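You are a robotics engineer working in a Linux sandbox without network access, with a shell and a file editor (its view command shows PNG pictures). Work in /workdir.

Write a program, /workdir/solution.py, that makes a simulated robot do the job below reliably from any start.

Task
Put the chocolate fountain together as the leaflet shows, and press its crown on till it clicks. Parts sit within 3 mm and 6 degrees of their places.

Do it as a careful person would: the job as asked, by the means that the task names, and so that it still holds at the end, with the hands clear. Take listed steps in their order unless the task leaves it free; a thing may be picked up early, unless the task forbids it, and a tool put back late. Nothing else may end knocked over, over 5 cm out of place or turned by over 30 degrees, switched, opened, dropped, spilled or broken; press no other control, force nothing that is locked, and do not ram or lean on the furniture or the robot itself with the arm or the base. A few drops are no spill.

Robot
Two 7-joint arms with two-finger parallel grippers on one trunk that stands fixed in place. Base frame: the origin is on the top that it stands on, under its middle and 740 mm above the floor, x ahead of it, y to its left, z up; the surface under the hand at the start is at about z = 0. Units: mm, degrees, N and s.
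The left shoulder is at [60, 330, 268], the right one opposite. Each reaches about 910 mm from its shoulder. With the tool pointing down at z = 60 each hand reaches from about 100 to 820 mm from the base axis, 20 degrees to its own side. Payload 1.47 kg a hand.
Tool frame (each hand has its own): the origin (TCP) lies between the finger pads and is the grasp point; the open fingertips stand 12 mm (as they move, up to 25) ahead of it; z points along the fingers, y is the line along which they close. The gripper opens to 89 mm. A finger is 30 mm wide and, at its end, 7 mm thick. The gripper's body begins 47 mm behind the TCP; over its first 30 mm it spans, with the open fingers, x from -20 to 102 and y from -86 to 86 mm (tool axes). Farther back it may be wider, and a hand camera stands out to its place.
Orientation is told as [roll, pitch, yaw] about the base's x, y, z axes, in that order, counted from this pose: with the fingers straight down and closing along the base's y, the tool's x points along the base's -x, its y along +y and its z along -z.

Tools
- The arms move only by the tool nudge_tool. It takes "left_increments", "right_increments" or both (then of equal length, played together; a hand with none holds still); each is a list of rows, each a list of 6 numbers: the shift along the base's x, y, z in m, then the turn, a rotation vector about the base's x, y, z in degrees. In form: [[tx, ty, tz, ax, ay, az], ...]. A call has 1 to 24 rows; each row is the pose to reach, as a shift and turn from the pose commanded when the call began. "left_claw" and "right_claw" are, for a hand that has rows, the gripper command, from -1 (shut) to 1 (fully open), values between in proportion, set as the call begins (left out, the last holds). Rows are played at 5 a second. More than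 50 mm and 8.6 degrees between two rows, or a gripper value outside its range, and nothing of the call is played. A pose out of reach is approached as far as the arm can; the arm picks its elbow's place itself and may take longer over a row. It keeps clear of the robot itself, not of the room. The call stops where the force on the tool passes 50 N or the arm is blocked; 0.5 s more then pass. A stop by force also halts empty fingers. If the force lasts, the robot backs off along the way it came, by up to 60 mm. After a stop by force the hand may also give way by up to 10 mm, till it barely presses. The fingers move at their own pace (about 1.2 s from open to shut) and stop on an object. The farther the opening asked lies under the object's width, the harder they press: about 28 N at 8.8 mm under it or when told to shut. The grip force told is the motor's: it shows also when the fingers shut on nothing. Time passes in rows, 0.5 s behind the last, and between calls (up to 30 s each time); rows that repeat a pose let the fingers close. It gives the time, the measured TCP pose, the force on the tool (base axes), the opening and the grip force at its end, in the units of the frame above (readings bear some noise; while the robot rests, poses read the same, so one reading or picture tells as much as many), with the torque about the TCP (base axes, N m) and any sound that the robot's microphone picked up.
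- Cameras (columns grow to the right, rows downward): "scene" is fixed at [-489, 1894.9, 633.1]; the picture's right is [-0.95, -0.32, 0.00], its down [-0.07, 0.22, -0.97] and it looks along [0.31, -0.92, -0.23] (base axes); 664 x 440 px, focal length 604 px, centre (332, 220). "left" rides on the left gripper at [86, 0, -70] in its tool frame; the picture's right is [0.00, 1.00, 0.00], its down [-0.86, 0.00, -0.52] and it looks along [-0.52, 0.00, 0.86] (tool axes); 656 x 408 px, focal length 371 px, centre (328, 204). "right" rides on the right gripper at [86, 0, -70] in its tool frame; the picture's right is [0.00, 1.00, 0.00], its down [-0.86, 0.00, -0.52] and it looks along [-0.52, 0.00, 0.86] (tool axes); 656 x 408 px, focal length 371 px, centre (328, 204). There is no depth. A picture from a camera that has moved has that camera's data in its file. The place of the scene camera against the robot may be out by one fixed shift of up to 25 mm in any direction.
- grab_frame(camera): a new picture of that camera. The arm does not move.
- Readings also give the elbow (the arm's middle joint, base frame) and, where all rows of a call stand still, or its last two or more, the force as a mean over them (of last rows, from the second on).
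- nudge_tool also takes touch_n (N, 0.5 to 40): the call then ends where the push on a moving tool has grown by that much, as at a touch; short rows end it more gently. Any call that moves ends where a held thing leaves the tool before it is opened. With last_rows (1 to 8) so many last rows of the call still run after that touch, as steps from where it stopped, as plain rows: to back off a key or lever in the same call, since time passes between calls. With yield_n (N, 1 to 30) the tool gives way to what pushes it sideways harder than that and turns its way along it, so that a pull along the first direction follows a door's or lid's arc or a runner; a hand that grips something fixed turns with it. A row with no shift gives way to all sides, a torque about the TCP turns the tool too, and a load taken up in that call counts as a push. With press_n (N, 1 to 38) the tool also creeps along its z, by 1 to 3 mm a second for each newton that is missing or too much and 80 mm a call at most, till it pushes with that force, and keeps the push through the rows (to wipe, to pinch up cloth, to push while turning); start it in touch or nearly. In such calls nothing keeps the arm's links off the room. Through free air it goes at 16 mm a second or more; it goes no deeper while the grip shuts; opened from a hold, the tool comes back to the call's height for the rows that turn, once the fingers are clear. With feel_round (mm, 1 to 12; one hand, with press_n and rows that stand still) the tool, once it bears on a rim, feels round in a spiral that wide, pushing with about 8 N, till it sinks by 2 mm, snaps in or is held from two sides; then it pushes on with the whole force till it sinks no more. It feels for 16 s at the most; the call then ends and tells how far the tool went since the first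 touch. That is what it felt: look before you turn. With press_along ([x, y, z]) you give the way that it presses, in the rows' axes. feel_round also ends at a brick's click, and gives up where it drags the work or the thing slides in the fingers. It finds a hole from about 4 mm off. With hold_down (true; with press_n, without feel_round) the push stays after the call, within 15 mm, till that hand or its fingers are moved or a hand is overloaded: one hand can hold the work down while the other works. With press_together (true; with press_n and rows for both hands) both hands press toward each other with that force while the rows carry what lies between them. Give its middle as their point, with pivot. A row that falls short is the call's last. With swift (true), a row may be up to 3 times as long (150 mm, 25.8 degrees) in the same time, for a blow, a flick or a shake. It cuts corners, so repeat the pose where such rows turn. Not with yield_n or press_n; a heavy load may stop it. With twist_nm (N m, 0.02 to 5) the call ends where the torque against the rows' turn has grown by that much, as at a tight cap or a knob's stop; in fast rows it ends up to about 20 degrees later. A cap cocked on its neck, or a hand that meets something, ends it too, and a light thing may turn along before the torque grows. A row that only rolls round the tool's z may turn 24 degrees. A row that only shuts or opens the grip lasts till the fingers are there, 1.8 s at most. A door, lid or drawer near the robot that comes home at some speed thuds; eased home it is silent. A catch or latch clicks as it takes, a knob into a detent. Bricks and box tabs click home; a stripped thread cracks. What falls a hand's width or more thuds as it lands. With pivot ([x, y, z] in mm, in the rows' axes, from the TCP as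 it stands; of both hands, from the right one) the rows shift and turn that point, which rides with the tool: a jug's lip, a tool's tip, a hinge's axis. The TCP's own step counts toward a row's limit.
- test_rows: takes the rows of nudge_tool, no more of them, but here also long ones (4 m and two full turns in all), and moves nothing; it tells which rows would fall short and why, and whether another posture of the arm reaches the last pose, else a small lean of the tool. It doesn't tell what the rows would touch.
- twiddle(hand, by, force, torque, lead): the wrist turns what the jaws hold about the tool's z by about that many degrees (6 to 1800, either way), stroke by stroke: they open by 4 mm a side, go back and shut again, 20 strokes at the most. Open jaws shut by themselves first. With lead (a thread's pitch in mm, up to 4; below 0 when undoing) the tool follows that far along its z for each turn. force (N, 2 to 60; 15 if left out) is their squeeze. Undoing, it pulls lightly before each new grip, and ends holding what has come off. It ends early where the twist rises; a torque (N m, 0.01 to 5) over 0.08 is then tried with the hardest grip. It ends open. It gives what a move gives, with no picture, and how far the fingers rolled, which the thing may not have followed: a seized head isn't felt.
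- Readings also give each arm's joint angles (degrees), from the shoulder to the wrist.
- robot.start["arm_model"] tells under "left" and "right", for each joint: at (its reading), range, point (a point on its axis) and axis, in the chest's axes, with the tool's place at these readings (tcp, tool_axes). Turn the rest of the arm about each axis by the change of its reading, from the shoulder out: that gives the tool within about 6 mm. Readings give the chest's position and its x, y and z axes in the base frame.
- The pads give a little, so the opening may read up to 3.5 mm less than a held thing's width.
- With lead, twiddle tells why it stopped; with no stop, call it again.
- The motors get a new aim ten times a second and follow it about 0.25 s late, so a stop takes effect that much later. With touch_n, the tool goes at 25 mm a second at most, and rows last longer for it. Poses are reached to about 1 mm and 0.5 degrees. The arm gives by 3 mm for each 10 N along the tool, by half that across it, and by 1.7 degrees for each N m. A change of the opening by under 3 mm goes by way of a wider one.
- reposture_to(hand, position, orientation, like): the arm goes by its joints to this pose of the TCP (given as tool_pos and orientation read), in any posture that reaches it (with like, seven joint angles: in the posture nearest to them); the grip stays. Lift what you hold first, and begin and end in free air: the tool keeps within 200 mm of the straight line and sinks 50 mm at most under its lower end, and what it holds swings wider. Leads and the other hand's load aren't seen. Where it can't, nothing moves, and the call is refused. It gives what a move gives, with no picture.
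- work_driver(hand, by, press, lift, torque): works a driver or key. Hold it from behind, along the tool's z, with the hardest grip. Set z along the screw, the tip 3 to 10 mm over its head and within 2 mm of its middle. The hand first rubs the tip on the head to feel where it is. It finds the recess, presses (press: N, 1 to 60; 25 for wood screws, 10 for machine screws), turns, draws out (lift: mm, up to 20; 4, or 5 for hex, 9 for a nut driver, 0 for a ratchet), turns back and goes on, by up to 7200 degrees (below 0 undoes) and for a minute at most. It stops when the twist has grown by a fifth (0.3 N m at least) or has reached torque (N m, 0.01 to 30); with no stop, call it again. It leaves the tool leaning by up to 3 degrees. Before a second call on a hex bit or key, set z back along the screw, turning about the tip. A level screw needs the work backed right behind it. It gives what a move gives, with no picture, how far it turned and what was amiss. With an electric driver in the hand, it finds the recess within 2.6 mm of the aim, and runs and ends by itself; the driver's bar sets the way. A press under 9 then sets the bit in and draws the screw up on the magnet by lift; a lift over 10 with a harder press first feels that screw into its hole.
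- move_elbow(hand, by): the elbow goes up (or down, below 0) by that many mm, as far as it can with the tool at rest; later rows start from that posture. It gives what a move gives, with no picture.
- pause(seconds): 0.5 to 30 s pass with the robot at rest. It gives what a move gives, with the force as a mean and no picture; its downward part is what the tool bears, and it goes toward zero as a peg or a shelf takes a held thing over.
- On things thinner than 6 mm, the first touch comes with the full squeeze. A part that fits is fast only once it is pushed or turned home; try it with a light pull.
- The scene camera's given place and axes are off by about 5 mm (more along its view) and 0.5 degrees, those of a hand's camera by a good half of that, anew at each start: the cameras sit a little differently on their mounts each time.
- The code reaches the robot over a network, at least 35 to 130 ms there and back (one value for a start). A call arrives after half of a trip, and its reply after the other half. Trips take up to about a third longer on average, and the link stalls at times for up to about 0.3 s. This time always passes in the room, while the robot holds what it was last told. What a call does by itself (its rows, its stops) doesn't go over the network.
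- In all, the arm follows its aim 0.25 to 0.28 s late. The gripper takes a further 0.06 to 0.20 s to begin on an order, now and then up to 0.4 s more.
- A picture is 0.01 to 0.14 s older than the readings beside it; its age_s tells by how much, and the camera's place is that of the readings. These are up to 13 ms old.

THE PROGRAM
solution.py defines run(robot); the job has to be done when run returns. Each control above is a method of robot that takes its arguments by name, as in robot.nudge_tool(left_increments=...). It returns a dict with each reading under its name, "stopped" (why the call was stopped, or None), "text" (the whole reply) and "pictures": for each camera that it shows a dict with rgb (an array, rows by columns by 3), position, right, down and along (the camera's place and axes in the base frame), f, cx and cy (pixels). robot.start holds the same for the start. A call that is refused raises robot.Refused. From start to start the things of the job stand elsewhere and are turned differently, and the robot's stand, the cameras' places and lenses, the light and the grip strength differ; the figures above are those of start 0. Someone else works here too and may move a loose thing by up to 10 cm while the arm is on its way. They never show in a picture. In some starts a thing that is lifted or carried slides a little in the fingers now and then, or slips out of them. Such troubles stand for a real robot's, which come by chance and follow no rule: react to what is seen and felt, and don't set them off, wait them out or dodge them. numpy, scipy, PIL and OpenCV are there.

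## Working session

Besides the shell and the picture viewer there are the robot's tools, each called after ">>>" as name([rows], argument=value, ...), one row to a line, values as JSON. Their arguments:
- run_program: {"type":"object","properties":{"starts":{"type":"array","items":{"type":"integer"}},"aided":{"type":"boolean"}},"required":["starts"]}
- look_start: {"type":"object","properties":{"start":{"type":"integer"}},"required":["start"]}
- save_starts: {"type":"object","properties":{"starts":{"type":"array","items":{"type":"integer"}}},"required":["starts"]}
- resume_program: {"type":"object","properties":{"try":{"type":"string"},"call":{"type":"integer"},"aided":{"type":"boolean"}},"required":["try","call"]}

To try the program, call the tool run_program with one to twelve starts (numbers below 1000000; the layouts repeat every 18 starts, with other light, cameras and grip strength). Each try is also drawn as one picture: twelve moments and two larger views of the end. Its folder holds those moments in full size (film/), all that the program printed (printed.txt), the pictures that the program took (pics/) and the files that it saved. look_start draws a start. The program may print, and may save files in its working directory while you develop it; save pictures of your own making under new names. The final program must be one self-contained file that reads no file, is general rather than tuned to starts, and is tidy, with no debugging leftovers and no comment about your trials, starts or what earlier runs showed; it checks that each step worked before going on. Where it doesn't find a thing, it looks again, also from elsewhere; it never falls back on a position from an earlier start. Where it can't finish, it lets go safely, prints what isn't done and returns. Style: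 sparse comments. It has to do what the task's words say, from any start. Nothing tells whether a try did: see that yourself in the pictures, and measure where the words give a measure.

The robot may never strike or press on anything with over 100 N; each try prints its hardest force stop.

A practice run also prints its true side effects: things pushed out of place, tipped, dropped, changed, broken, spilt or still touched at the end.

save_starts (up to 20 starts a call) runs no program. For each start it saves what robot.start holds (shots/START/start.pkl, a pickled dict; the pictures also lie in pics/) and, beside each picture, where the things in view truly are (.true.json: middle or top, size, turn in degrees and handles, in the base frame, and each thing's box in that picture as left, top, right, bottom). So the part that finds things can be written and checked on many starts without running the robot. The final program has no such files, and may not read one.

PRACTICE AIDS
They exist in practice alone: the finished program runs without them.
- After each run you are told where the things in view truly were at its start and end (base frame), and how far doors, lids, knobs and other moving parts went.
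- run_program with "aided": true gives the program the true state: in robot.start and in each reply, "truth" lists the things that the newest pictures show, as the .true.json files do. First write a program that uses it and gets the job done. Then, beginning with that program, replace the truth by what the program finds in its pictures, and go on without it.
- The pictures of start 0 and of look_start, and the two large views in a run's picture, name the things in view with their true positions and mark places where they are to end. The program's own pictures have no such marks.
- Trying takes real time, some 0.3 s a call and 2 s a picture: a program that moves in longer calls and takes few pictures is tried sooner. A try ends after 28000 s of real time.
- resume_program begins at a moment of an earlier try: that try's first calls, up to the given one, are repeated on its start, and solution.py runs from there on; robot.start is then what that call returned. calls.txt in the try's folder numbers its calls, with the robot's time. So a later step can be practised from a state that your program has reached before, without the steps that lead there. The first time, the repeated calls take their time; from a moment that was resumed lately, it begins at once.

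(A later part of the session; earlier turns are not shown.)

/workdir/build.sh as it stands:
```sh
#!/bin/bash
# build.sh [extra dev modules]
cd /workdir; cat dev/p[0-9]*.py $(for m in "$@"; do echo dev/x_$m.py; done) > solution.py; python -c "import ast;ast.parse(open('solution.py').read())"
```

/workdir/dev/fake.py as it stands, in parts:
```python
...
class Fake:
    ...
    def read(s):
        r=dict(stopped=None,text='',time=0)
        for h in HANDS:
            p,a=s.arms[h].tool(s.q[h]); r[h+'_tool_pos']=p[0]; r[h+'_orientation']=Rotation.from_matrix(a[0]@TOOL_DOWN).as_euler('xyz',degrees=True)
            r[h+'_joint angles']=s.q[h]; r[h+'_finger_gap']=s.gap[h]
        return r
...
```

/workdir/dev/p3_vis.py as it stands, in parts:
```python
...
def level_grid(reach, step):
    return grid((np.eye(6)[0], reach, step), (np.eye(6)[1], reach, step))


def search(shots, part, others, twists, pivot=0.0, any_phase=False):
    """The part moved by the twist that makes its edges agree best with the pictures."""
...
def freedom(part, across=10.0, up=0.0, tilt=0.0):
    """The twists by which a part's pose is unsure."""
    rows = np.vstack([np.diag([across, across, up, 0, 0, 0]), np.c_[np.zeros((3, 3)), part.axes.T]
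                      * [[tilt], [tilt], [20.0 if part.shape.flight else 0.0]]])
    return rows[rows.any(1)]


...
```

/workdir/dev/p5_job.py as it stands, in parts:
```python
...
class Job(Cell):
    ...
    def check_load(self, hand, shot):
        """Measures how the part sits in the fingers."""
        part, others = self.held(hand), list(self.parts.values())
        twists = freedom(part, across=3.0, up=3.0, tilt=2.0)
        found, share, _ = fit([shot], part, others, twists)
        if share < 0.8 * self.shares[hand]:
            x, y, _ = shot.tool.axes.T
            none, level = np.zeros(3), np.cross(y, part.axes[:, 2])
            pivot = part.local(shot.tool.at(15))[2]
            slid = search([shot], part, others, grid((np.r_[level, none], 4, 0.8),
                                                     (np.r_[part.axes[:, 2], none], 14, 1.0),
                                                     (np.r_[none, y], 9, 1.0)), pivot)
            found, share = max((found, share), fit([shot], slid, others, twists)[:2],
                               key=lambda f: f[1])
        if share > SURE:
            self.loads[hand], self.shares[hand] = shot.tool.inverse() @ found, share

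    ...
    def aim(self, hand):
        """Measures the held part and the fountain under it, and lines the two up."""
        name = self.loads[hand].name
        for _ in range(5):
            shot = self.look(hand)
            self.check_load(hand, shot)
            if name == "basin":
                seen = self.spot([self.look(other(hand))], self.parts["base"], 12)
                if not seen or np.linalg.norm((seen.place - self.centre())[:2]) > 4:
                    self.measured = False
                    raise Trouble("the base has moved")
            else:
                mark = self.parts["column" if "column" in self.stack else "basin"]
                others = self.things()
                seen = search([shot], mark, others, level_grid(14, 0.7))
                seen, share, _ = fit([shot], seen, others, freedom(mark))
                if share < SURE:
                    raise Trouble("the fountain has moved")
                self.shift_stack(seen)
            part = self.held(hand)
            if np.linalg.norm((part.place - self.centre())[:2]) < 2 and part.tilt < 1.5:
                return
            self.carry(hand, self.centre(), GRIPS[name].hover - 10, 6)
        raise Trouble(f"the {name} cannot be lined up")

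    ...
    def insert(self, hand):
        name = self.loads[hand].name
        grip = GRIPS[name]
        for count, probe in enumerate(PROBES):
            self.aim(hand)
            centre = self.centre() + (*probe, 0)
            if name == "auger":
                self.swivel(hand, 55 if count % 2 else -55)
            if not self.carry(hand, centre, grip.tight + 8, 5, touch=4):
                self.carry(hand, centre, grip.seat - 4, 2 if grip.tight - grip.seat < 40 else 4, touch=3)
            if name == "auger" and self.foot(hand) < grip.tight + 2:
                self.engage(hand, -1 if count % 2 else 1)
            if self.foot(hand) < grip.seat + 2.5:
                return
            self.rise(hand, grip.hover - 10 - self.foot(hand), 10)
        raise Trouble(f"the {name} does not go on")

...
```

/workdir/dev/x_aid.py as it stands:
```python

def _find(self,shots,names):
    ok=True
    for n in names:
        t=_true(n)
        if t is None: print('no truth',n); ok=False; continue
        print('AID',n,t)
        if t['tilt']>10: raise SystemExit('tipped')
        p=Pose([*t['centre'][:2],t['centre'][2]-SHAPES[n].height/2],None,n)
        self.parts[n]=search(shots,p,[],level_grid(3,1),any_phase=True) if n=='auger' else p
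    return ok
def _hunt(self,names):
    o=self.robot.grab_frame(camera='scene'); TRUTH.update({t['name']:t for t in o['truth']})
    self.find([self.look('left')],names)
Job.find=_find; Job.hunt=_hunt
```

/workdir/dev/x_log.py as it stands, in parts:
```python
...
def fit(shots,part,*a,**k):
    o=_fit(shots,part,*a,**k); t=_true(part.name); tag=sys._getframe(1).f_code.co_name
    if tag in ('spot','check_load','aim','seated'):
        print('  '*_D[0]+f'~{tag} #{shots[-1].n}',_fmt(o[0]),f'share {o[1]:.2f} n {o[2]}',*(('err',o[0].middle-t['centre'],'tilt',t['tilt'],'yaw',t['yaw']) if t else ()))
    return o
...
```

```bash
cd /workdir; cut -c1-210 runs/011_start2/printed.txt | head -330
```

```text
[0] survey()
  nud l [386.9, 59.5, 316.6] [0.0, 0.0, 0.0] F [-0.5, 0.1, 0.4] gap 88.5     
  nud r [447.4, -220.1, 344.5] [0.0, 0.0, 0.0] F [-0.5, -0.2, -0.1] gap 88.9     
  rep r [447.2, -150.1, 484.9] [0.1, -0.3, -0.1] F [0.0, 0.2, -0.3] gap 88.9 [105, -8, -71, 76, -8, 106, -148]    
  rep r [282.2, -391.7, 447.6] [3.4, -4.1, -64.0] F [-0.7, -0.4, 0.4] gap 88.9 [-2, -46, -6, 118, -6, 102, -124]    
  rep r [268.0, -348.5, 335.7] [0.0, 31.1, -150.0] F [-0.1, -0.7, -0.8] gap 88.9 [-32, -76, -3, 155, 25, 86, -62]    
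  rep l [259.0, 136.0, 335.1] [0.0, 30.9, 75.2] F [-0.3, 0.0, -0.4] gap 88.5 [24, -48, -3, 144, 28, 81, -87]    
  rep l [264.0, 360.1, 335.9] [-0.2, 31.1, 164.8] F [1.0, -0.4, 0.2] gap 88.5 [-41, -82, 2, 157, 27, 86, -53]    
  rep r [259.6, -144.7, 335.6] [0.0, 30.7, -75.0] F [0.2, -0.4, -0.4] gap 88.9 [1, -49, 9, 142, 37, 91, -99]    
AID base {'name': 'fountain base', 'centre': [237.0, 11.0, 45.0], 'size': [144.0, 144.0, 90.0], 'yaw': 8.0, 'tilt': 0, 'foot_top_z': [0.0, 90.0]}
AID basin {'name': 'fountain basin', 'centre': [354.0, 283.0, 23.0], 'size': [172.0, 172.0, 37.0], 'yaw': 100.0, 'tilt': 0, 'foot_top_z': [4.0, 41.0]}
AID auger {'name': 'auger', 'centre': [237.0, 182.0, 81.0], 'size': [24.0, 24.0, 146.0], 'yaw': 100.0, 'tilt': 0, 'foot_top_z': [8.0, 154.0]}
AID column {'name': 'fountain column', 'centre': [178.0, 408.0, 73.0], 'size': [52.0, 52.0, 146.0], 'yaw': 45.0, 'tilt': 0, 'foot_top_z': [0.0, 146.0]}
AID large tier {'name': 'large tier', 'centre': [403.0, -220.0, 23.0], 'size': [128.0, 128.0, 38.0], 'yaw': 90.0, 'tilt': 0, 'foot_top_z': [4.0, 42.0]}
AID medium tier {'name': 'medium tier', 'centre': [277.0, -317.0, 23.0], 'size': [104.0, 104.0, 38.0], 'yaw': 90.0, 'tilt': 0, 'foot_top_z': [4.0, 42.0]}
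AID small tier {'name': 'small tier', 'centre': [265.0, -195.0, 23.0], 'size': [82.0, 82.0, 38.0], 'yaw': 90.0, 'tilt': 0, 'foot_top_z': [4.0, 42.0]}
AID crown {'name': 'fountain crown', 'centre': [379.0, -345.0, 18.0], 'size': [54.0, 54.0, 28.0], 'yaw': 49.0, 'tilt': 0, 'foot_top_z': [4.0, 32.0]}
  mount [0.59, 0.84, -3.42, 0.09, -0.08, 0.01]
  mount [0.4, -1.21, -3.06, -0.06, 0.01, 0.04]
  ~spot #4 base[239.0, 11.3, 0.8]t0.2 share 0.57 n 412 err [2.1 0.1 0.8] tilt 0 yaw 8.0
  ~spot #4 basin[353.4, 284.9, 4.5]t0.2 share 0.65 n 242 err [-0.7  1.9  0. ] tilt 0 yaw 100.0
  ~spot #4 auger[237.4, 182.7, 7.4]t0.1 share 0.47 n 215 err [ 0.6  0.8 -0.6] tilt 0 yaw 100.0
  ~spot #4 column[177.4, 408.0, -0.2]t0.2 share 0.64 n 187 err [-0.4 -0.1 -0.2] tilt 0 yaw 45.0
  ~spot #4 large tier[403.8, -220.1, 5.5]t0.7 share 0.58 n 338 err [ 0.6 -0.1  1.5] tilt 0 yaw 90.0
  ~spot #4 medium tier[277.0, -317.2, 4.6]t0.2 share 0.75 n 255 err [ 0.  -0.2  0.6] tilt 0 yaw 90.0
  ~spot #4 small tier[265.4, -194.8, 5.0]t0.3 share 0.68 n 335 err [0.5 0.2 1. ] tilt 0 yaw 90.0
  ~spot #4 crown[379.9, -345.9, 3.7]t0.1 share 0.59 n 54 err [ 0.9 -0.9 -0.3] tilt 0 yaw 49.0
[16] add(basin)
  [16] inspect_base(right)
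    rep r [239.8, 11.5, 202.0] [-0.2, 15.1, 0.1] F [-0.5, 0.1, 0.3] gap 88.9 [15, -10, 39, 129, 19, 70, -136]    
    [19] watch(right,base)
      ~spot #5 base[237.4, 11.5, 0.9]t0.8 share 0.60 n 199 err [1.1 0.5 0.9] tilt 0 yaw 8.0
      ~spot #6 base[237.0, 11.1, 1.1]t1.4 share 0.60 n 199 err [1.1 0.3 1. ] tilt 0 yaw 8.0
    rep r [249.9, -8.6, 125.1] [-0.1, 15.0, -60.1] F [-0.1, 0.0, -0.1] gap 88.9 [36, -13, 18, 150, 28, 40, -88]    
    [22] watch(right,base)
      ~spot #7 base[237.1, 11.6, 1.8]t0.4 share 0.70 n 305 err [0.4 0.7 1.8] tilt 0 yaw 8.0
      ~spot #8 base[237.6, 11.5, 1.7]t0.2 share 0.73 n 305 err [0.5 0.6 1.7] tilt 0 yaw 8.0
    [23] learn(right,base,.)
      mount [1.39, -1.44, -3.09, -0.13, -0.07, 0.18]
  [23] take(basin)
    [23] reach_for(basin)
      rep l [353.6, 285.0, 114.4] [0.2, 0.0, 60.3] F [0.5, -0.2, -0.8] gap 88.5 [72, -51, -65, 156, -51, 64, -71]    
      nud l [353.5, 285.0, 114.4] [0.1, 0.0, 59.8] F [-0.7, 0.1, -0.9] gap 52.2     
    [30] watch(left,basin)
      ~spot #9 basin[354.9, 284.0, 4.1]t0.5 share 0.80 n 284 err [ 0.8  1.2 -0.4] tilt 0 yaw 100.0
      ~spot #10 basin[354.9, 284.0, 4.1]t0.5 share 0.80 n 284 err [ 0.8  1.1 -0.4] tilt 0 yaw 100.0
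    nud l [354.6, 283.6, 74.9] [0.1, 0.0, 59.8] F [0.0, -0.3, 0.2] gap 52.2     
    [33] watch(left,basin)
      ~spot #11 basin[354.7, 284.1, 3.9]t0.3 share 0.78 n 356 err [ 0.6  1.2 -0.6] tilt 0 yaw 100.0
      ~spot #12 basin[354.7, 284.1, 3.9]t0.3 share 0.79 n 356 err [ 0.6  1.1 -0.6] tilt 0 yaw 100.0
    [34] learn(left,basin,.)
      mount [0.59, 0.75, -3.13, 0.13, -0.03, 0.16]
    nud l [354.8, 284.4, 32.1] [0.1, 0.0, 59.8] F [-0.2, 0.5, -0.4] gap 52.2     
    ~spot #13 basin[354.3, 284.3, 3.3]t0.3 share 0.74 n 232 err [ 0.3  1.3 -1.2] tilt 0 yaw 100.0
    nud l [355.4, 284.5, 33.4] [-0.3, 0.1, 59.8] F [0.2, 0.0, 2.0] gap 26.2     
    ~check_load #14 basin[354.7, 284.2, 3.7]t0.6 share 0.52 n 226 err [-0.4  1.4 -0.8] tilt 0 yaw 100.0
    ~check_load #14 basin[355.2, 284.4, 3.6]t0.2 share 0.73 n 232 err [ 0.2  1.4 -0.9] tilt 0 yaw 100.0
    nud l [354.5, 284.0, 112.8] [-0.3, 0.1, 59.8] F [0.1, 0.2, -1.2] gap 26.2  foot [354.3 283.9  83. ]   
  [42] bring(left)
    [42] park(right,.,.)
      rep r [409.0, -158.6, 248.6] [0.0, -24.8, 135.1] F [-0.1, 0.4, -0.6] gap 88.9 [-44, -12, 54, 121, 29, 84, 45]    
    rep l [313.9, 37.8, 230.9] [-20.7, 5.8, 40.4] F [-0.2, 0.4, -1.9] gap 26.2 [96, -44, -47, 150, -37, 46, -63] foot [318.3  28.  203.1]   
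    rep l [238.7, 13.2, 199.1] [0.0, 0.2, 60.0] F [0.4, 0.1, -2.1] gap 26.2 [101, -24, -38, 140, -16, 60, -46] foot [238.4  13.1 169.3]   
  [50] insert(left)
    [50] aim(left)
      ~check_load #15 basin[238.3, 13.0, 169.3]t0.2 share 0.78 n 245 err [ 0.4  1.1 -0.2] tilt 0 yaw 100.0
      ~spot #16 base[237.9, 9.4, 0.1]t0.6 share 0.53 n 167 err [ 0.6 -1.3  0.1] tilt 0 yaw 8.0
    nud l [238.2, 10.6, 128.5] [-0.3, -0.2, 60.0] F [-0.1, 0.1, -1.7] gap 26.2  foot [238.1  10.5  98.7]   
    nud l [238.5, 11.7, 85.6] [0.0, 0.2, 59.9] F [-0.5, -0.1, -2.0] gap 26.2  foot [238.1  11.5  55.8]  stopped in row 24 (left hand): TOUCH 
  [60] release(left)
    nud l [238.5, 11.7, 85.5] [0.0, 0.2, 59.9] F [-0.6, -0.5, 0.1] gap 52.2     
    nud l [238.2, 11.8, 153.1] [-0.1, 0.2, 59.9] F [-0.6, 0.2, 0.1] gap 52.2     
  ~spot #17 basin[238.2, 10.8, 55.7]t0.5 share 0.70 n 292 err [ 0.4  0.7 -0.8] tilt 0 yaw 100.0
[64] add(auger)
  [64] take(auger)
    [64] reach_for(auger)
      rep l [237.6, 182.7, 241.1] [0.1, 0.1, 104.9] F [-0.2, -0.3, -0.7] gap 52.2 [66, -55, -19, 154, -16, 79, -18]    
      nud l [237.5, 182.6, 240.8] [0.2, 0.0, 104.9] F [-0.1, 0.4, 0.0] gap 35.7     
    [68] watch(left,auger)
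      ~spot #18 auger[237.0, 183.3, 7.8]t0.2 share 0.58 n 164 err [ 0.   1.5 -0.2] tilt 0 yaw 100.0
      ~spot #19 auger[237.1, 183.2, 8.1]t0.1 share 0.60 n 164 err [0.1 1.4 0.1] tilt 0 yaw 100.0
    nud l [236.8, 183.5, 201.7] [-0.2, -0.2, 104.9] F [-0.5, -0.1, 1.0] gap 35.7     
    [72] watch(left,auger)
      ~spot #20 auger[237.4, 182.8, 7.8]t0.1 share 0.61 n 197 err [ 0.3  0.7 -0.2] tilt 0 yaw 100.0
      ~spot #21 auger[237.2, 183.1, 7.7]t0.1 share 0.59 n 195 err [ 0.1  1.  -0.3] tilt 0 yaw 100.0
    [73] learn(left,auger,.)
      mount [0.57, 0.77, -2.98, 0.14, -0.02, 0.16]
    nud l [237.6, 183.3, 160.7] [0.1, 0.4, 104.9] F [-0.3, 0.5, 0.1] gap 35.7     
    ~spot #22 auger[237.4, 182.6, 7.2]t0.1 share 0.63 n 251 err [ 0.2  0.6 -0.8] tilt 0 yaw 100.0
    nud l [238.3, 182.4, 162.7] [0.0, 0.6, 104.9] F [-1.0, 0.3, 3.7] gap 10.1     
    ~check_load #23 auger[237.8, 182.8, 7.3]t0.2 share 0.57 n 222 err [-0.1  0.5 -0.7] tilt 0 yaw 99.0
    ~check_load #23 auger[237.6, 182.8, 7.2]t0.2 share 0.57 n 222 err [-0.1  0.6 -0.8] tilt 0 yaw 99.0
    nud l [237.8, 182.8, 240.7] [0.1, 0.4, 104.9] F [-0.1, 0.1, 0.2] gap 10.1  foot [236.7 183.6  85.3]   
  [82] bring(left)
    rep l [237.3, 113.0, 300.3] [0.0, 0.3, 105.0] F [-0.1, 0.1, -0.4] gap 10.1 [70, -41, -14, 139, -9, 81, -14] foot [236.4 114.1 144.9]   
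    rep l [238.4, 12.5, 279.3] [-0.1, 0.8, 116.6] F [0.1, -0.1, -0.7] gap 10.1 [88, -25, -23, 131, -10, 72, 6] foot [238.2  12.4 123.8]   
  [85] insert(left)
    [85] aim(left)
      ~check_load #24 auger[238.9, 11.9, 124.3]t0.3 share 0.50 n 225 err [-0.5 -0.1 -0.7] tilt 0 yaw 110.0
      ~aim #24 basin[237.8, 10.7, 56.0]t0.2 share 0.72 n 183 err [-0.1  0.7 -0.5] tilt 0 yaw 100.0
    nud l [238.9, 13.0, 279.7] [-0.2, 0.9, 61.8] F [-0.3, 0.2, 0.4] gap 10.1  foot [238.8  11.9 124.7] Tz -0.02  
    nud l [239.2, 10.5, 252.9] [0.3, 0.6, 61.9] F [-0.3, -0.1, -0.1] gap 10.1  foot [238.3  10.8  97.9]   
    nud l [239.0, 10.7, 242.7] [0.3, 0.6, 61.9] F [0.1, 0.2, 0.6] gap 10.1  foot [238.1  11.   87.7]  stopped in row 8 (left hand): TOUCH 
    [93] engage(left,1)
      nud l [237.8, 10.2, 231.3] [0.1, 0.7, 116.7] F [0.0, 0.8, 3.8] gap 10.1  foot [237.7   9.6  76.3] Tz -0.06  
      nud l [237.6, 10.6, 230.8] [0.1, 1.0, 131.1] F [-0.9, -0.4, 0.3] gap 10.1  foot [238.1   9.4  75.8] Tz -0.09 stopped in row 6 (left hand): the torque grew by the amount asked 
      nud l [237.6, 10.8, 231.7] [0.1, 1.0, 123.0] F [0.3, -0.5, -0.4] gap 10.1  foot [238.    9.5  76.7] Tz -0.03  
      nud l [237.8, 10.6, 228.5] [0.1, 1.0, 123.0] F [-1.1, 0.0, 1.1] gap 10.1  foot [238.2   9.3  73.5]  stopped in row 3 (left hand): TOUCH 
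  [102] release(left)
    nud l [237.8, 10.6, 228.5] [0.1, 1.0, 123.0] F [-0.1, 0.2, 0.3] gap 35.9     
    nud l [238.2, 11.2, 279.3] [0.1, 1.0, 123.0] F [0.0, 0.7, -0.7] gap 35.9     
  ~spot #25 auger[237.6, 11.5, 74.5]t0.7 share 0.47 n 187 err [-0.1  0.9  0.5] tilt 0 yaw 102.0
[106] add(column)
  [106] take(column)
    [106] reach_for(column)
      rep l [180.6, 409.1, 222.3] [0.0, 29.9, 0.1] F [-0.2, 0.5, 0.3] gap 35.9 [-44, -46, 22, 153, 0, 97, 148]    
      nud l [180.7, 409.1, 222.3] [0.0, 29.9, 0.0] F [-0.6, 0.2, 1.0] gap 59.3     
    [113] watch(left,column)
      ~spot #26 column[178.7, 407.3, -0.2]t0.3 share 0.63 n 271 err [ 0.6 -0.3 -0.2] tilt 0 yaw 45.0
      ~spot #27 column[178.9, 407.2, -0.1]t0.4 share 0.62 n 271 err [ 0.7 -0.4 -0.1] tilt 0 yaw 45.0
    nud l [181.5, 407.0, 181.7] [0.0, 30.1, 0.0] F [-1.3, 0.6, -0.3] gap 59.3     
    [116] watch(left,column)
      ~spot #28 column[178.1, 407.7, -0.4]t0.2 share 0.65 n 317 err [ 0.3 -0.2 -0.4] tilt 0 yaw 45.0
      ~spot #29 column[178.2, 407.6, -0.6]t0.2 share 0.64 n 316 err [ 0.4 -0.2 -0.6] tilt 0 yaw 45.0
    [117] learn(left,column,.)
      mount [0.37, 0.8, -2.81, 0.14, -0.0, 0.14]
    nud l [182.2, 407.1, 141.7] [0.0, 30.1, 0.0] F [-0.3, -0.4, -0.9] gap 59.3     
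    ~spot #30 column[178.3, 407.8, -1.2]t0.2 share 0.66 n 383 err [ 0.5 -0.1 -1.2] tilt 0 yaw 45.0
    nud l [182.1, 407.1, 141.7] [0.0, 30.0, 0.0] F [0.0, 0.6, 0.1] gap 34.0     
    ~check_load #31 column[178.4, 407.7, -1.2]t0.2 share 0.56 n 379 err [ 0.6  0.4 -1.2] tilt 0 yaw 45.0
    ~check_load #31 column[192.1, 406.9, -4.1]t4.8 share 0.55 n 309 err [ 8.   0.1 -4.4] tilt 0 yaw 45.0
    nud l [181.4, 407.7, 222.5] [0.0, 30.0, 0.1] F [-0.5, 0.4, -1.0] gap 34.0  foot [177.7 408.3  79.6]   
  [125] bring(left)
    rep l [236.7, 9.3, 397.4] [-0.3, 30.1, -135.2] F [-0.4, 0.4, -1.8] gap 34.0 [4, -25, 58, 104, -8, 98, 102] foot [239.4  12.1 254.5]   
  [128] insert(left)
    [128] aim(left)
      ~check_load #32 column[239.7, 11.6, 254.2]t0.3 share 0.69 n 381 err [-0.7 -0.4 -1.8] tilt 0 yaw -90.0
      ~aim #32 basin[237.9, 10.6, 56.0]t0.2 share 0.66 n 68 err [-0.   0.7 -0.5] tilt 0 yaw 100.0
      nud l [234.5, 8.0, 388.5] [-0.4, 29.6, -135.2] F [-0.2, 0.1, -1.4] gap 34.0  foot [236.5   9.6 245.3]   
      ~check_load #33 column[236.5, 9.6, 245.3]t0.3 share 0.64 n 376 err [-0.4 -1.  -1.7] tilt 0 yaw -90.0
      ~aim #33 basin[237.9, 10.8, 56.0]t0.2 share 0.66 n 72 err [-0.1  0.9 -0.5] tilt 0 yaw 100.0
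    nud l [235.2, 7.8, 351.5] [-0.3, 30.1, -135.2] F [0.0, -0.1, -1.5] gap 34.0  foot [238.2  10.1 208.3]   
    nud l [235.4, 8.7, 262.1] [-0.3, 30.0, -135.2] F [0.3, 0.1, -0.5] gap 34.0  foot [238.2  10.9 118.9]   
    nud l [235.7, 7.4, 201.7] [-0.8, 29.9, -135.4] F [-0.1, -0.1, 0.5] gap 34.0  foot [237.6  10.2  58.5]  stopped in row 17 (left hand): TOUCH 
  [142] release(left)
    nud l [235.7, 7.4, 201.7] [-0.8, 29.9, -135.4] F [0.4, -0.6, 0.1] gap 60.2     
    nud l [236.2, 8.5, 280.2] [-0.7, 29.9, -135.4] F [-0.5, 0.6, 0.0] gap 60.2     
  ~spot #34 column[237.7, 10.4, 58.7]t0.1 share 0.63 n 272 err [-0.4 -0.6 -1.3] tilt 0 yaw -90.0
[146] add(large tier)
  [146] take(large tier)
    [146] reach_for(large tier)
      [146] park(left,.)
        rep l [359.7, 200.9, 420.8] [0.2, 14.7, -89.9] F [-0.4, 0.6, 0.6] gap 60.2 [-18, -28, 36, 106, 2, 101, 104]    
      rep r [401.2, -211.8, 134.4] [-0.2, 42.0, 104.7] F [0.1, 0.2, -0.4] gap 88.9 [-52, -34, 90, 140, -6, 56, 112]    
      nud r [401.4, -211.7, 134.5] [-0.2, 42.0, 104.7] F [0.5, 0.9, -0.4] gap 78.7     
    [153] watch(right,large tier)
      ~spot #35 large tier[401.8, -219.2, 5.8]t0.4 share 0.63 n 363 err [-1.3  0.7  1.8] tilt 0 yaw 90.0
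      ~spot #36 large tier[401.8, -219.2, 5.8]t0.4 share 0.63 n 363 err [-1.3  0.7  1.8] tilt 0 yaw 90.0
    nud r [399.9, -210.7, 95.6] [-0.2, 42.0, 104.7] F [0.4, -0.1, -0.3] gap 78.7     
    [156] watch(right,large tier)
      ~spot #37 large tier[401.8, -219.2, 6.3]t0.4 share 0.63 n 409 err [-1.3  0.7  2.3] tilt 0 yaw 90.0
      ~spot #38 large tier[401.8, -219.2, 6.4]t0.4 share 0.64 n 403 err [-1.3  0.7  2.4] tilt 0 yaw 90.0
    [157] learn(right,large tier,.)
      mount [1.37, -1.47, -3.05, -0.13, -0.07, 0.18]
    nud r [399.4, -211.1, 55.4] [0.4, 42.1, 105.1] F [-0.3, -0.2, 0.7] gap 78.7     
    ~spot #39 large tier[401.7, -219.3, 6.1]t0.5 share 0.70 n 439 err [-1.3  0.9  2.1] tilt 0 yaw 90.0
    nud r [399.4, -211.1, 55.5] [0.3, 42.1, 105.0] F [0.2, 0.6, 0.6] gap 52.5     
    ~check_load #40 large tier[400.4, -219.9, 6.1]t0.6 share 0.65 n 427 err [-1.7  0.3  2.1] tilt 0 yaw 90.0
    ~check_load #40 large tier[402.2, -219.2, 14.1]t3.4 share 0.34 n 465 err [ 0.2 -0.3 10.1] tilt 0 yaw 90.0
    nud r [399.0, -211.6, 135.9] [0.3, 42.1, 105.0] F [1.1, 0.3, -0.3] gap 52.5  foot [ 400.  -220.4   86.5]   
  [166] bring(right)
    [166] park(left,.)
      rep l [280.2, 299.9, 519.7] [0.2, 14.8, -134.9] F [0.5, -0.4, 0.1] gap 60.2 [51, -42, -9, 102, -24, 117, 78]    
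    rep r [425.1, -174.6, 298.4] [7.2, 58.2, 112.1] F [-0.2, 0.4, -0.2] gap 52.5 [-61, -15, 104, 113, -36, 94, 120] foot [ 427.4 -197.1  253.6]   
    rep r [233.5, 19.4, 294.1] [0.6, 41.7, 120.5] F [-1.0, 0.4, -0.5] gap 52.5 [-52, -10, 128, 102, -20, 102, 135] foot [236.5  11.4 244.7]   
  [171] insert(right)
    [171] aim(right)
      ~check_load #41 large tier[236.1, 11.5, 245.0]t0.4 share 0.60 n 428 err [-1.8  0.5  2. ] tilt 1 yaw 105.0
      ~aim #41 column[235.9, 11.7, 60.0]t0.2 share 0.50 n 147 err [-1.9  0.5 -0. ] tilt 0 yaw -90.0
    nud r [234.6, 18.2, 182.8] [0.1, 41.3, 120.0] F [0.8, -0.1, -0.4] gap 52.5  foot [237.3  10.7 133.6]   
    nud r [233.0, 19.7, 163.1] [0.0, 41.9, 119.9] F [0.4, -0.7, -0.6] gap 52.5  foot [236.   11.8 114. ]   
    nud r [232.7, 20.0, 141.2] [0.1, 41.8, 120.0] F [-0.6, -0.9, -0.1] gap 52.5  foot [235.6  12.1  92.1]  stopped in row 13 (right hand): TOUCH 
  [181] release(right)
    nud r [232.7, 20.0, 141.2] [0.1, 41.8, 120.0] F [-0.1, -0.9, -0.5] gap 78.9     
    nud r [233.1, 19.2, 280.3] [0.1, 41.8, 120.0] F [-0.2, 0.0, -0.3] gap 78.9     
  ~spot #42 large tier[236.2, 12.4, 93.4]t0.1 share 0.84 n 198 err [-1.8  0.5  3.4] tilt 0 yaw 105.0
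[186] add(medium tier)
  [186] take(medium tier)
    [186] reach_for(medium tier)
      rep r [286.0, -315.2, 135.1] [0.0, 42.0, 14.9] F [0.3, 0.6, 0.7] gap 78.9 [-82, -44, 85, 137, 24, 93, 141]    
      nud r [286.1, -315.1, 135.1] [0.0, 42.0, 15.0] F [-0.1, 0.0, 0.1] gap 72.6     
    [191] watch(right,medium tier)
      ~spot #43 medium tier[278.3, -315.9, 4.3]t0.6 share 0.59 n 303 err [1.2 1.3 0.3] tilt 0 yaw 90.0
      ~spot #44 medium tier[278.3, -316.0, 4.1]t0.8 share 0.59 n 303 err [1.2 1.3 0.1] tilt 0 yaw 90.0
    nud r [286.3, -313.7, 93.8] [0.0, 42.1, 15.0] F [-0.6, 0.1, 0.5] gap 72.6     
    [194] watch(right,medium tier)
      ~spot #45 medium tier[278.2, -315.3, 5.1]t0.2 share 0.65 n 375 err [1.2 1.7 1.1] tilt 0 yaw 90.0
      ~spot #46 medium tier[278.3, -315.4, 5.2]t0.2 share 0.65 n 375 err [1.2 1.7 1.2] tilt 0 yaw 90.0
    [195] learn(right,medium tier,.)
      mount [1.1, -1.57, -3.08, -0.15, -0.02, 0.21]
    nud r [288.4, -312.7, 55.1] [-0.1, 42.0, 15.0] F [0.0, 0.0, 0.5] gap 72.6     
    ~spot #47 medium tier[278.1, -315.6, 5.8]t0.2 share 0.62 n 407 err [1.1 1.4 1.8] tilt 0 yaw 90.0
    nud r [288.4, -312.7, 55.2] [-0.1, 42.0, 15.0] F [0.4, 0.4, 0.5] gap 46.6     
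    ~check_load #48 medium tier[277.6, -314.6, 5.5]t0.4 share 0.64 n 364 err [0.6 1.5 1.5] tilt 0 yaw 90.0
    ~check_load #48 medium tier[276.8, -315.5, -1.0]t4.4 share 0.37 n 365 err [ 1.3  0.7 -5. ] tilt 0 yaw 90.0
    nud r [288.3, -312.6, 134.6] [-0.1, 42.0, 15.0] F [-0.2, 0.3, -1.2] gap 46.6  foot [ 277.5 -314.5   84.9]   
  [203] bring(right)
    [203] park(left,.)
      rep l [259.4, 520.2, 380.0] [0.0, 15.1, -45.0] F [-0.2, 0.6, -0.7] gap 60.2 [42, -55, -36, 120, -40, 119, 141]    
    rep r [234.2, 22.1, 355.0] [0.3, 41.9, 105.1] F [-0.4, 0.0, -1.3] gap 46.6 [-52, -25, 114, 84, -8, 116, 131] foot [235.8  11.3 305.3]   
    rep r [233.9, 22.7, 294.6] [0.3, 41.9, 105.0] F [-0.2, -0.7, -0.5] gap 46.6 [-51, -24, 115, 94, -6, 107, 135] foot [235.5  11.9 244.9]   
  [208] insert(right)
    [208] aim(right)
      ~check_load #49 medium tier[235.4, 11.8, 245.5]t0.2 share 0.64 n 369 err [-1.6  0.9  2.4] tilt 0 yaw 180.0
      ~aim #49 column[236.4, 12.7, 60.0]t0.2 share 0.51 n 116 err [-1.4  0.5 -0. ] tilt 0 yaw -91.0
    nud r [234.9, 23.6, 207.2] [0.3, 41.9, 105.0] F [-0.1, 0.0, -0.1] gap 46.6  foot [236.4  12.7 158.1]   
    nud r [235.5, 23.2, 173.1] [-0.1, 41.3, 104.8] F [-0.8, 0.9, 0.2] gap 46.6  foot [237.1  12.9 123.8]  stopped in row 19 (right hand): TOUCH 
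  [217] release(right)
    nud r [235.5, 23.2, 173.1] [-0.1, 41.3, 104.8] F [0.1, 0.4, 0.6] gap 72.9     
    nud r [235.4, 22.6, 280.4] [-0.1, 41.3, 104.8] F [-0.2, 0.5, -0.4] gap 72.9     
  ~spot #50 medium tier[237.3, 12.5, 124.1]t0.4 share 0.67 n 194 err [-1.8  0.4  2.1] tilt 0 yaw -180.0
[222] add(small tier)
  [222] take(small tier)
    [222] reach_for(small tier)
      rep r [274.3, -129.7, 182.3] [-2.2, 52.4, 71.1] F [0.9, 0.0, -0.8] gap 72.9 [-58, -31, 106, 118, 2, 99, 145]    
      rep r [271.7, -187.4, 135.9] [0.1, 42.1, 45.1] F [0.1, 0.0, 0.6] gap 72.9 [-59, -45, 90, 131, 24, 94, 141]    
      nud r [271.7, -187.4, 135.8] [0.1, 42.1, 45.1] F [0.6, 0.4, -0.5] gap 66.9     
    [229] watch(right,small tier)
      ~spot #51 small tier[265.1, -193.7, 5.3]t0.4 share 0.61 n 343 err [-0.   1.4  1.3] tilt 0 yaw 90.0
      ~spot #52 small tier[265.1, -193.7, 5.4]t0.5 share 0.61 n 343 err [-0.1  1.4  1.4] tilt 0 yaw 90.0
    nud r [272.2, -187.1, 96.0] [0.1, 42.1, 45.1] F [1.0, 0.2, 0.4] gap 66.4     
    [232] watch(right,small tier)
      ~spot #53 small tier[265.2, -193.7, 5.4]t0.5 share 0.69 n 419 err [0.2 1.5 1.4] tilt 0 yaw 90.0
      ~spot #54 small tier[265.2, -193.7, 5.3]t0.5 share 0.69 n 419 err [0.2 1.5 1.3] tilt 0 yaw 90.0
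    [233] learn(right,small tier,.)
      mount [1.15, -1.69, -3.05, -0.18, -0.02, 0.23]
    nud r [272.4, -187.3, 56.1] [-0.1, 41.7, 45.0] F [0.8, 0.1, 0.5] gap 66.2     
    ~spot #55 small tier[265.1, -193.5, 6.1]t0.3 share 0.72 n 541 err [0.2 1.5 2.1] tilt 0 yaw 90.0
    nud r [272.3, -187.3, 56.2] [0.0, 41.7, 45.0] F [-0.2, 0.3, 0.4] gap 40.8     
    ~check_load #56 small tier[264.7, -193.3, 6.2]t0.3 share 0.69 n 410 err [-0.2  1.8  2.2] tilt 0 yaw 90.0
    ~check_load #56 small tier[264.7, -193.2, 6.2]t0.3 share 0.68 n 411 err [-0.2  1.8  2.2] tilt 0 yaw 90.0
    nud r [271.7, -187.4, 135.6] [0.0, 41.7, 45.0] F [-0.2, 0.4, 0.0] gap 40.8  foot [ 264.1 -193.4   85.6]   
  [242] bring(right)
    rep r [326.8, -80.0, 285.7] [5.4, 36.9, 80.3] F [0.8, -0.7, -0.8] gap 40.8 [-62, -23, 102, 100, 1, 106, 136] foot [320.7 -84.2 235.3]   
    rep r [236.2, 21.3, 295.3] [0.1, 41.3, 104.9] F [0.1, -0.9, -0.8] gap 40.8 [-50, -24, 114, 94, -6, 106, 135] foot [237.4  12.1 245.2]   
  [246] insert(right)
    [246] aim(right)
      ~check_load #57 small tier[237.4, 11.9, 245.6]t0.1 share 0.70 n 410 err [-1.6  0.9  2.6] tilt 0 yaw 150.0
      ~aim #57 column[236.3, 12.6, 60.0]t0.2 share 0.60 n 86 err [-1.5  0.4 -0. ] tilt 0 yaw -91.0
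    nud r [234.4, 22.5, 247.1] [0.1, 41.3, 104.9] F [-0.1, -0.3, -0.9] gap 40.8  foot [235.6  13.1 197.4]   
    nud r [234.6, 22.8, 242.2] [0.0, 41.3, 104.8] F [0.0, 0.5, 0.0] gap 40.8  foot [235.8  13.4 192.5]  stopped in row 4 (right hand): TOUCH 
    nud r [234.9, 22.5, 285.1] [0.1, 41.3, 104.9] F [-0.2, -0.1, -0.8] gap 40.8  foot [236.1  13.1 235.4]   
    [253] aim(right)
      ~check_load #58 small tier[236.1, 13.0, 235.5]t0.4 share 0.67 n 411 err [-2.   0.1  2.5] tilt 0 yaw 150.0
      ~aim #58 column[236.3, 12.6, 60.0]t0.2 share 0.57 n 90 err [-1.5  0.4 -0. ] tilt 0 yaw -91.0
    nud r [234.2, 22.0, 247.1] [0.3, 40.9, 105.0] F [0.0, 0.3, -0.2] gap 40.8  foot [235.2  12.8 197.5]   
    nud r [235.5, 21.8, 204.6] [0.3, 40.9, 105.0] F [-0.8, 1.0, -0.2] gap 40.8  foot [236.5  12.6 155. ]  stopped in row 24 (right hand): TOUCH 
    nud r [235.1, 21.8, 284.5] [0.4, 40.9, 105.0] F [-0.3, -1.0, -0.3] gap 40.8  foot [236.   12.6 234.9]   
    [264] aim(right)
      ~check_load #59 small tier[236.0, 12.4, 234.9]t0.3 share 0.67 n 411 err [-1.9  0.5  2.9] tilt 0 yaw 150.0
      ~aim #59 column[236.2, 12.6, 60.0]t0.2 share 0.57 n 90 err [-1.6  1.4 -0. ] tilt 0 yaw -91.0
    nud r [235.6, 22.7, 247.3] [0.4, 40.9, 105.1] F [0.6, 0.3, -0.3] gap 40.8  foot [236.6  13.3 197.7]   
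    nud r [235.9, 23.5, 242.1] [0.3, 40.9, 105.0] F [-0.5, 0.3, 0.0] gap 40.8  foot [236.9  14.2 192.5]  stopped in row 5 (right hand): TOUCH 
    nud r [236.0, 22.7, 284.8] [0.4, 40.9, 105.1] F [-0.5, 0.7, -0.9] gap 40.8  foot [237.   13.3 235.2]   
    [270] aim(right)
      ~check_load #60 small tier[237.1, 12.9, 235.2]t1.0 share 0.65 n 413 err [-1.   0.2  2.2] tilt 1 yaw 150.0
      ~aim #60 column[236.3, 12.7, 60.0]t0.2 share 0.53 n 90 err [-1.5  1.4 -0. ] tilt 0 yaw -91.0
    nud r [234.0, 22.8, 248.3] [0.1, 39.7, 104.8] F [-0.4, 0.3, -0.7] gap 40.8  foot [235.   14.1 198.5]   
    nud r [233.5, 22.1, 242.6] [0.2, 39.8, 104.9] F [0.1, -0.1, 0.3] gap 40.8  foot [234.4  13.3 192.8]  stopped in row 5 (right hand): TOUCH 
    nud r [233.4, 22.0, 285.0] [0.1, 39.7, 104.8] F [0.1, 0.1, -0.6] gap 40.8  foot [234.4  13.3 235.2]   
    [275] aim(right)
      ~check_load #61 small tier[234.4, 13.1, 235.2]t0.1 share 0.63 n 416 err [-1.6  0.1  2.2] tilt 0 yaw 150.0
      ~aim #61 column[236.3, 12.5, 60.0]t0.2 share 0.53 n 80 err [-1.5  1.2 -0. ] tilt 0 yaw -91.0
      nud r [235.6, 22.0, 284.6] [0.1, 39.7, 104.8] F [0.3, -0.2, -0.1] gap 40.8  foot [236.6  13.1 234.8]   
      ~check_load #62 small tier[236.6, 13.1, 234.7]t0.1 share 0.66 n 416 err [-1.4  1.1  2.7] tilt 0 yaw 150.0
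      ~aim #62 column[236.3, 12.9, 60.0]t0.2 share 0.59 n 82 err [-1.5  1.7 -0. ] tilt 0 yaw -91.0
    nud r [235.1, 20.1, 247.5] [0.1, 39.7, 104.9] F [-0.4, -0.4, -0.8] gap 40.8  foot [236.1  11.2 197.6]   
    nud r [235.4, 20.6, 204.4] [0.2, 39.8, 104.8] F [-0.3, 0.6, 0.6] gap 40.8  foot [236.3  11.6 154.5]  stopped in row 24 (right hand): TOUCH 
    nud r [235.3, 20.8, 285.2] [0.1, 39.7, 104.9] F [-0.6, 0.7, -0.9] gap 40.8  foot [236.3  11.9 235.3]   
    [287] aim(right)
      ~check_load #63 small tier[236.3, 11.9, 235.4]t0.1 share 0.65 n 413 err [-1.7  0.9  2.4] tilt 0 yaw 150.0
      ~aim #63 column[239.6, 10.9, 60.0]t0.2 share 0.40 n 78 err [ 1.8 -0.3 -0. ] tilt 0 yaw -91.0
      nud r [239.0, 19.8, 284.6] [0.2, 39.7, 104.8] F [0.4, -0.7, -0.5] gap 40.8  foot [239.9  10.9 234.8]   
      ~check_load #64 small tier[240.0, 10.9, 234.8]t0.1 share 0.65 n 416 err [-1.   0.9  2.8] tilt 0 yaw 150.0
      ~aim #64 column[239.8, 8.5, 60.0]t0.2 share 0.38 n 72 err [ 2.  -2.7 -0. ] tilt 0 yaw -91.0
      nud r [238.2, 16.7, 284.5] [0.2, 39.7, 104.9] F [-0.3, -0.7, -0.3] gap 40.8  foot [239.2   7.8 234.7]   
      ~check_load #65 small tier[239.2, 7.8, 234.8]t0.1 share 0.68 n 413 err [-1.8  0.8  2.8] tilt 0 yaw 150.0
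      ~aim #65 column[236.5, 12.2, 60.0]t0.2 share 0.47 n 118 err [-1.3  1.  -0. ] tilt 0 yaw -91.0
      nud r [235.5, 21.7, 285.1] [0.1, 39.7, 104.9] F [0.2, 0.5, -0.1] gap 40.8  foot [236.5  12.8 235.4]   
      ~check_load #66 small tier[236.5, 12.8, 235.2]t0.1 share 0.65 n 415 err [-1.5  0.8  3.2] tilt 0 yaw 150.0
      ~aim #66 column[236.6, 12.6, 60.0]t0.2 share 0.60 n 83 err [-1.2  1.3 -0. ] tilt 0 yaw -91.0
    nud r [236.7, 21.3, 247.7] [0.2, 39.7, 104.9] F [-0.3, -0.4, -0.3] gap 40.8  foot [237.7  12.4 197.8]   
    nud r [236.7, 20.9, 204.7] [0.3, 39.8, 104.9] F [-1.5, 0.5, 0.4] gap 40.8  foot [237.6  11.9 154.8]  stopped in row 24 (right hand): TOUCH 
    nud r [236.8, 20.7, 284.8] [0.2, 39.7, 104.9] F [0.4, -0.5, -0.3] gap 40.8  foot [237.8  11.8 234.9]   
    [300] aim(right)
      ~check_load #67 small tier[237.8, 11.7, 235.0]t0.2 share 0.65 n 414 err [-1.2  0.8  3. ] tilt 0 yaw 150.0
      ~aim #67 column[236.5, 12.8, 60.0]t0.2 share 0.52 n 90 err [-1.3  0.5 -0. ] tilt 0 yaw -91.0
    nud r [232.9, 23.8, 248.0] [0.2, 39.7, 104.9] F [0.2, -0.3, 0.6] gap 40.8  foot [233.9  14.8 198.2]   
    nud r [233.3, 23.2, 242.7] [0.1, 39.8, 104.8] F [-0.3, -1.0, -0.2] gap 40.8  foot [234.4  14.1 192.9]  stopped in row 5 (right hand): TOUCH 
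    nud r [233.4, 22.9, 284.3] [0.2, 39.7, 104.9] F [-0.3, 0.3, -0.6] gap 40.8  foot [234.4  13.9 234.5]   
    [306] aim(right)
      ~check_load #68 small tier[234.4, 13.9, 234.5]t0.3 share 0.62 n 411 err [-1.6 -0.   2.5] tilt 0 yaw 150.0
      ~aim #68 column[236.3, 12.5, 60.0]t0.2 share 0.55 n 71 err [-1.5  0.3 -0. ] tilt 0 yaw -91.0
      nud r [235.5, 21.9, 285.2] [0.4, 39.3, 105.0] F [0.5, -0.4, -1.0] gap 40.8  foot [236.2  13.2 235.4]   
      ~check_load #69 small tier[236.2, 13.2, 235.3]t0.2 share 0.63 n 414 err [-1.7  0.2  2.3] tilt 1 yaw 150.0
      ~aim #69 column[236.5, 12.8, 60.0]t0.2 share 0.58 n 79 err [-1.3  0.5 -0. ] tilt 0 yaw -91.0
    nud r [233.0, 19.6, 247.4] [-0.3, 39.1, 104.6] F [-0.3, 0.6, -0.1] gap 40.8  foot [234.2  11.2 197.5]   
    nud r [233.0, 20.1, 242.6] [-0.3, 39.1, 104.6] F [-0.3, 0.6, 0.6] gap 40.8  foot [234.2  11.7 192.7]  stopped in row 5 (right hand): TOUCH 
    nud r [233.2, 20.0, 284.4] [-0.2, 39.1, 104.6] F [-0.7, -0.2, 0.2] gap 40.8  foot [234.3  11.5 234.5]   
    [313] aim(right)
      ~check_load #70 small tier[234.3, 11.6, 234.5]t0.4 share 0.63 n 417 err [-1.8  0.4  2.5] tilt 1 yaw 150.0
      ~aim #70 column[236.3, 12.8, 60.0]t0.2 share 0.54 n 83 err [-1.5  0.6 -0. ] tilt 0 yaw -91.0
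      nud r [235.6, 21.2, 285.8] [0.4, 39.3, 105.0] F [0.1, 0.3, -0.1] gap 40.8  foot [236.3  12.5 235.9]   
      ~check_load #71 small tier[236.3, 12.5, 235.9]t0.2 share 0.65 n 413 err [-1.6  0.5  2.9] tilt 1 yaw 150.0
      ~aim #71 column[236.5, 12.6, 60.0]t0.2 share 0.56 n 80 err [-1.3  0.3 -0. ] tilt 0 yaw -91.0
    nud r [235.5, 18.4, 247.3] [0.2, 39.7, 104.9] F [0.6, 0.2, -1.3] gap 40.8  foot [236.5   9.4 197.4]   
    nud r [235.2, 19.2, 242.1] [0.2, 39.7, 104.9] F [-0.3, 0.1, -0.4] gap 40.8  foot [236.2  10.2 192.2]  stopped in row 5 (right hand): TOUCH 
    nud r [236.0, 18.6, 285.3] [0.2, 39.7, 104.9] F [-0.4, -0.3, -0.6] gap 40.8  foot [237.    9.6 235.4]   
    [320] aim(right)
      ~check_load #72 small tier[236.9, 10.0, 235.4]t0.5 share 0.64 n 412 err [-1.1  0.9  2.4] tilt 1 yaw 150.0
      ~aim #72 column[239.6, 9.4, 60.0]t0.2 share 0.37 n 76 err [ 1.8 -2.8 -0. ] tilt 0 yaw -91.0
      nud r [238.1, 19.1, 284.9] [-0.1, 40.2, 104.7] F [0.4, -0.3, 0.0] gap 40.8  foot [239.3  10.1 235. ]   
      ~check_load #73 small tier[239.3, 10.2, 235.2]t0.3 share 0.67 n 412 err [-1.8  1.1  3.2] tilt 1 yaw 150.0
      ~aim #73 column[236.6, 12.7, 60.0]t0.2 share 0.47 n 115 err [-1.3  0.4 -0. ] tilt 0 yaw -91.0
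      nud r [235.5, 21.2, 284.5] [0.6, 40.3, 105.2] F [-0.4, -0.8, -0.8] gap 40.8  foot [236.3  12.1 234.8]   
      ~check_load #74 small tier[236.3, 12.1, 234.9]t0.3 share 0.65 n 412 err [-1.7  0.1  2.9] tilt 1 yaw 150.0
      ~aim #74 column[236.6, 12.6, 60.0]t0.2 share 0.54 n 90 err [-1.2  0.3 -0. ] tilt 0 yaw -91.0
    nud r [237.8, 19.9, 247.4] [0.0, 40.2, 104.6] F [0.6, 0.6, -0.4] gap 40.8  foot [238.9  11.  197.7]   
    nud r [237.9, 20.4, 242.3] [0.1, 40.2, 104.7] F [-0.9, -1.3, -0.8] gap 40.8  foot [238.9  11.5 192.6]  stopped in row 5 (right hand): TOUCH 
    nud r [237.9, 20.5, 283.8] [0.0, 40.1, 104.7] F [0.3, 0.1, -0.6] gap 40.8  foot [239.   11.7 234.1]   
```

View /workdir/runs/011_start2/film.png

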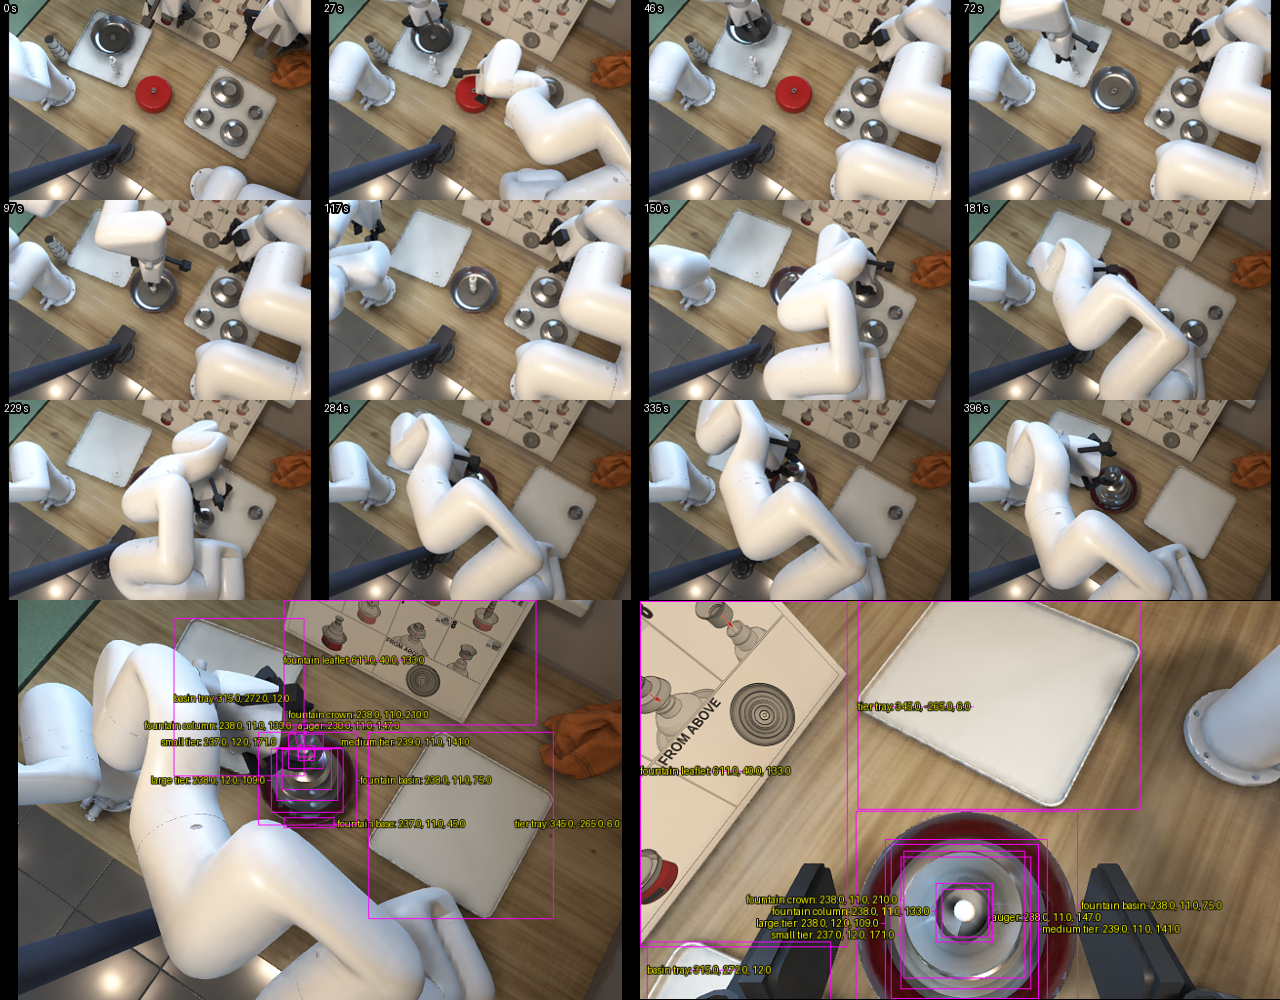

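```bash
cd /workdir; python - <<'E'
p=open('dev/p5_job.py').read()
p=p.replace("grip.seat + 2.5:","grip.seat + 4.5:")
p=p.replace('''            found, share = max((found, share), fit([shot], slid, others, twists)[:2],
                               key=lambda f: f[1])
''','''            slid, better, _ = fit([shot], slid, others, twists)
            if better > share + 0.08:
                found, share = slid, better
''')
p=p.replace('''                seen = search([shot], mark, others, level_grid(14, 0.7))
                seen, share, _ = fit([shot], seen, others, freedom(mark))
''','''                seen, share, _ = max((fit([shot], guess, others, freedom(mark)) for guess in (
                    mark, search([shot], mark, others, level_grid(14, 0.7)))), key=lambda f: f[1])
''')
open('dev/p5_job.py','w').write(p)
p=open('dev/x_aid.py').read()
open('dev/x_aid.py','w').write(p)
E
./build.sh aid log
cat > dev/sum.py <<'E'
import sys,re,glob
for d in sys.argv[1:]:
    L=open(d+'/printed.txt').read().split('\n'); out=[]
    for l in L:
        s=l.strip()
        if re.match(r'(~|nud|rep|mount|AID|\(|\[\d+\] )',s):
            m=re.match(r'\[(\d+)\] (add|aim|hunt|park|set_down|press_crown|inspect_base)\((.*?)[,)]',s)
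            if m and m[2]!='park': out.append({'add':f'\n  {m[1]}s {m[3]}:','aim':'a'}.get(m[2],m[2]))
            if 'heard' in s: out.append('['+s[s.index('heard'):][:40]+']')
            m=re.search(r'stopped[^|]*',s)
            if m and 'TOUCH' not in m[0] and 'torque grew' not in m[0]: out.append('['+m[0][:150]+']')
            if s.startswith('('): out.append(s)
        elif s: out.append('<<'+s[:170]+'>>')
    print(d,' '.join(out))
E
```

```text
(no output)
```

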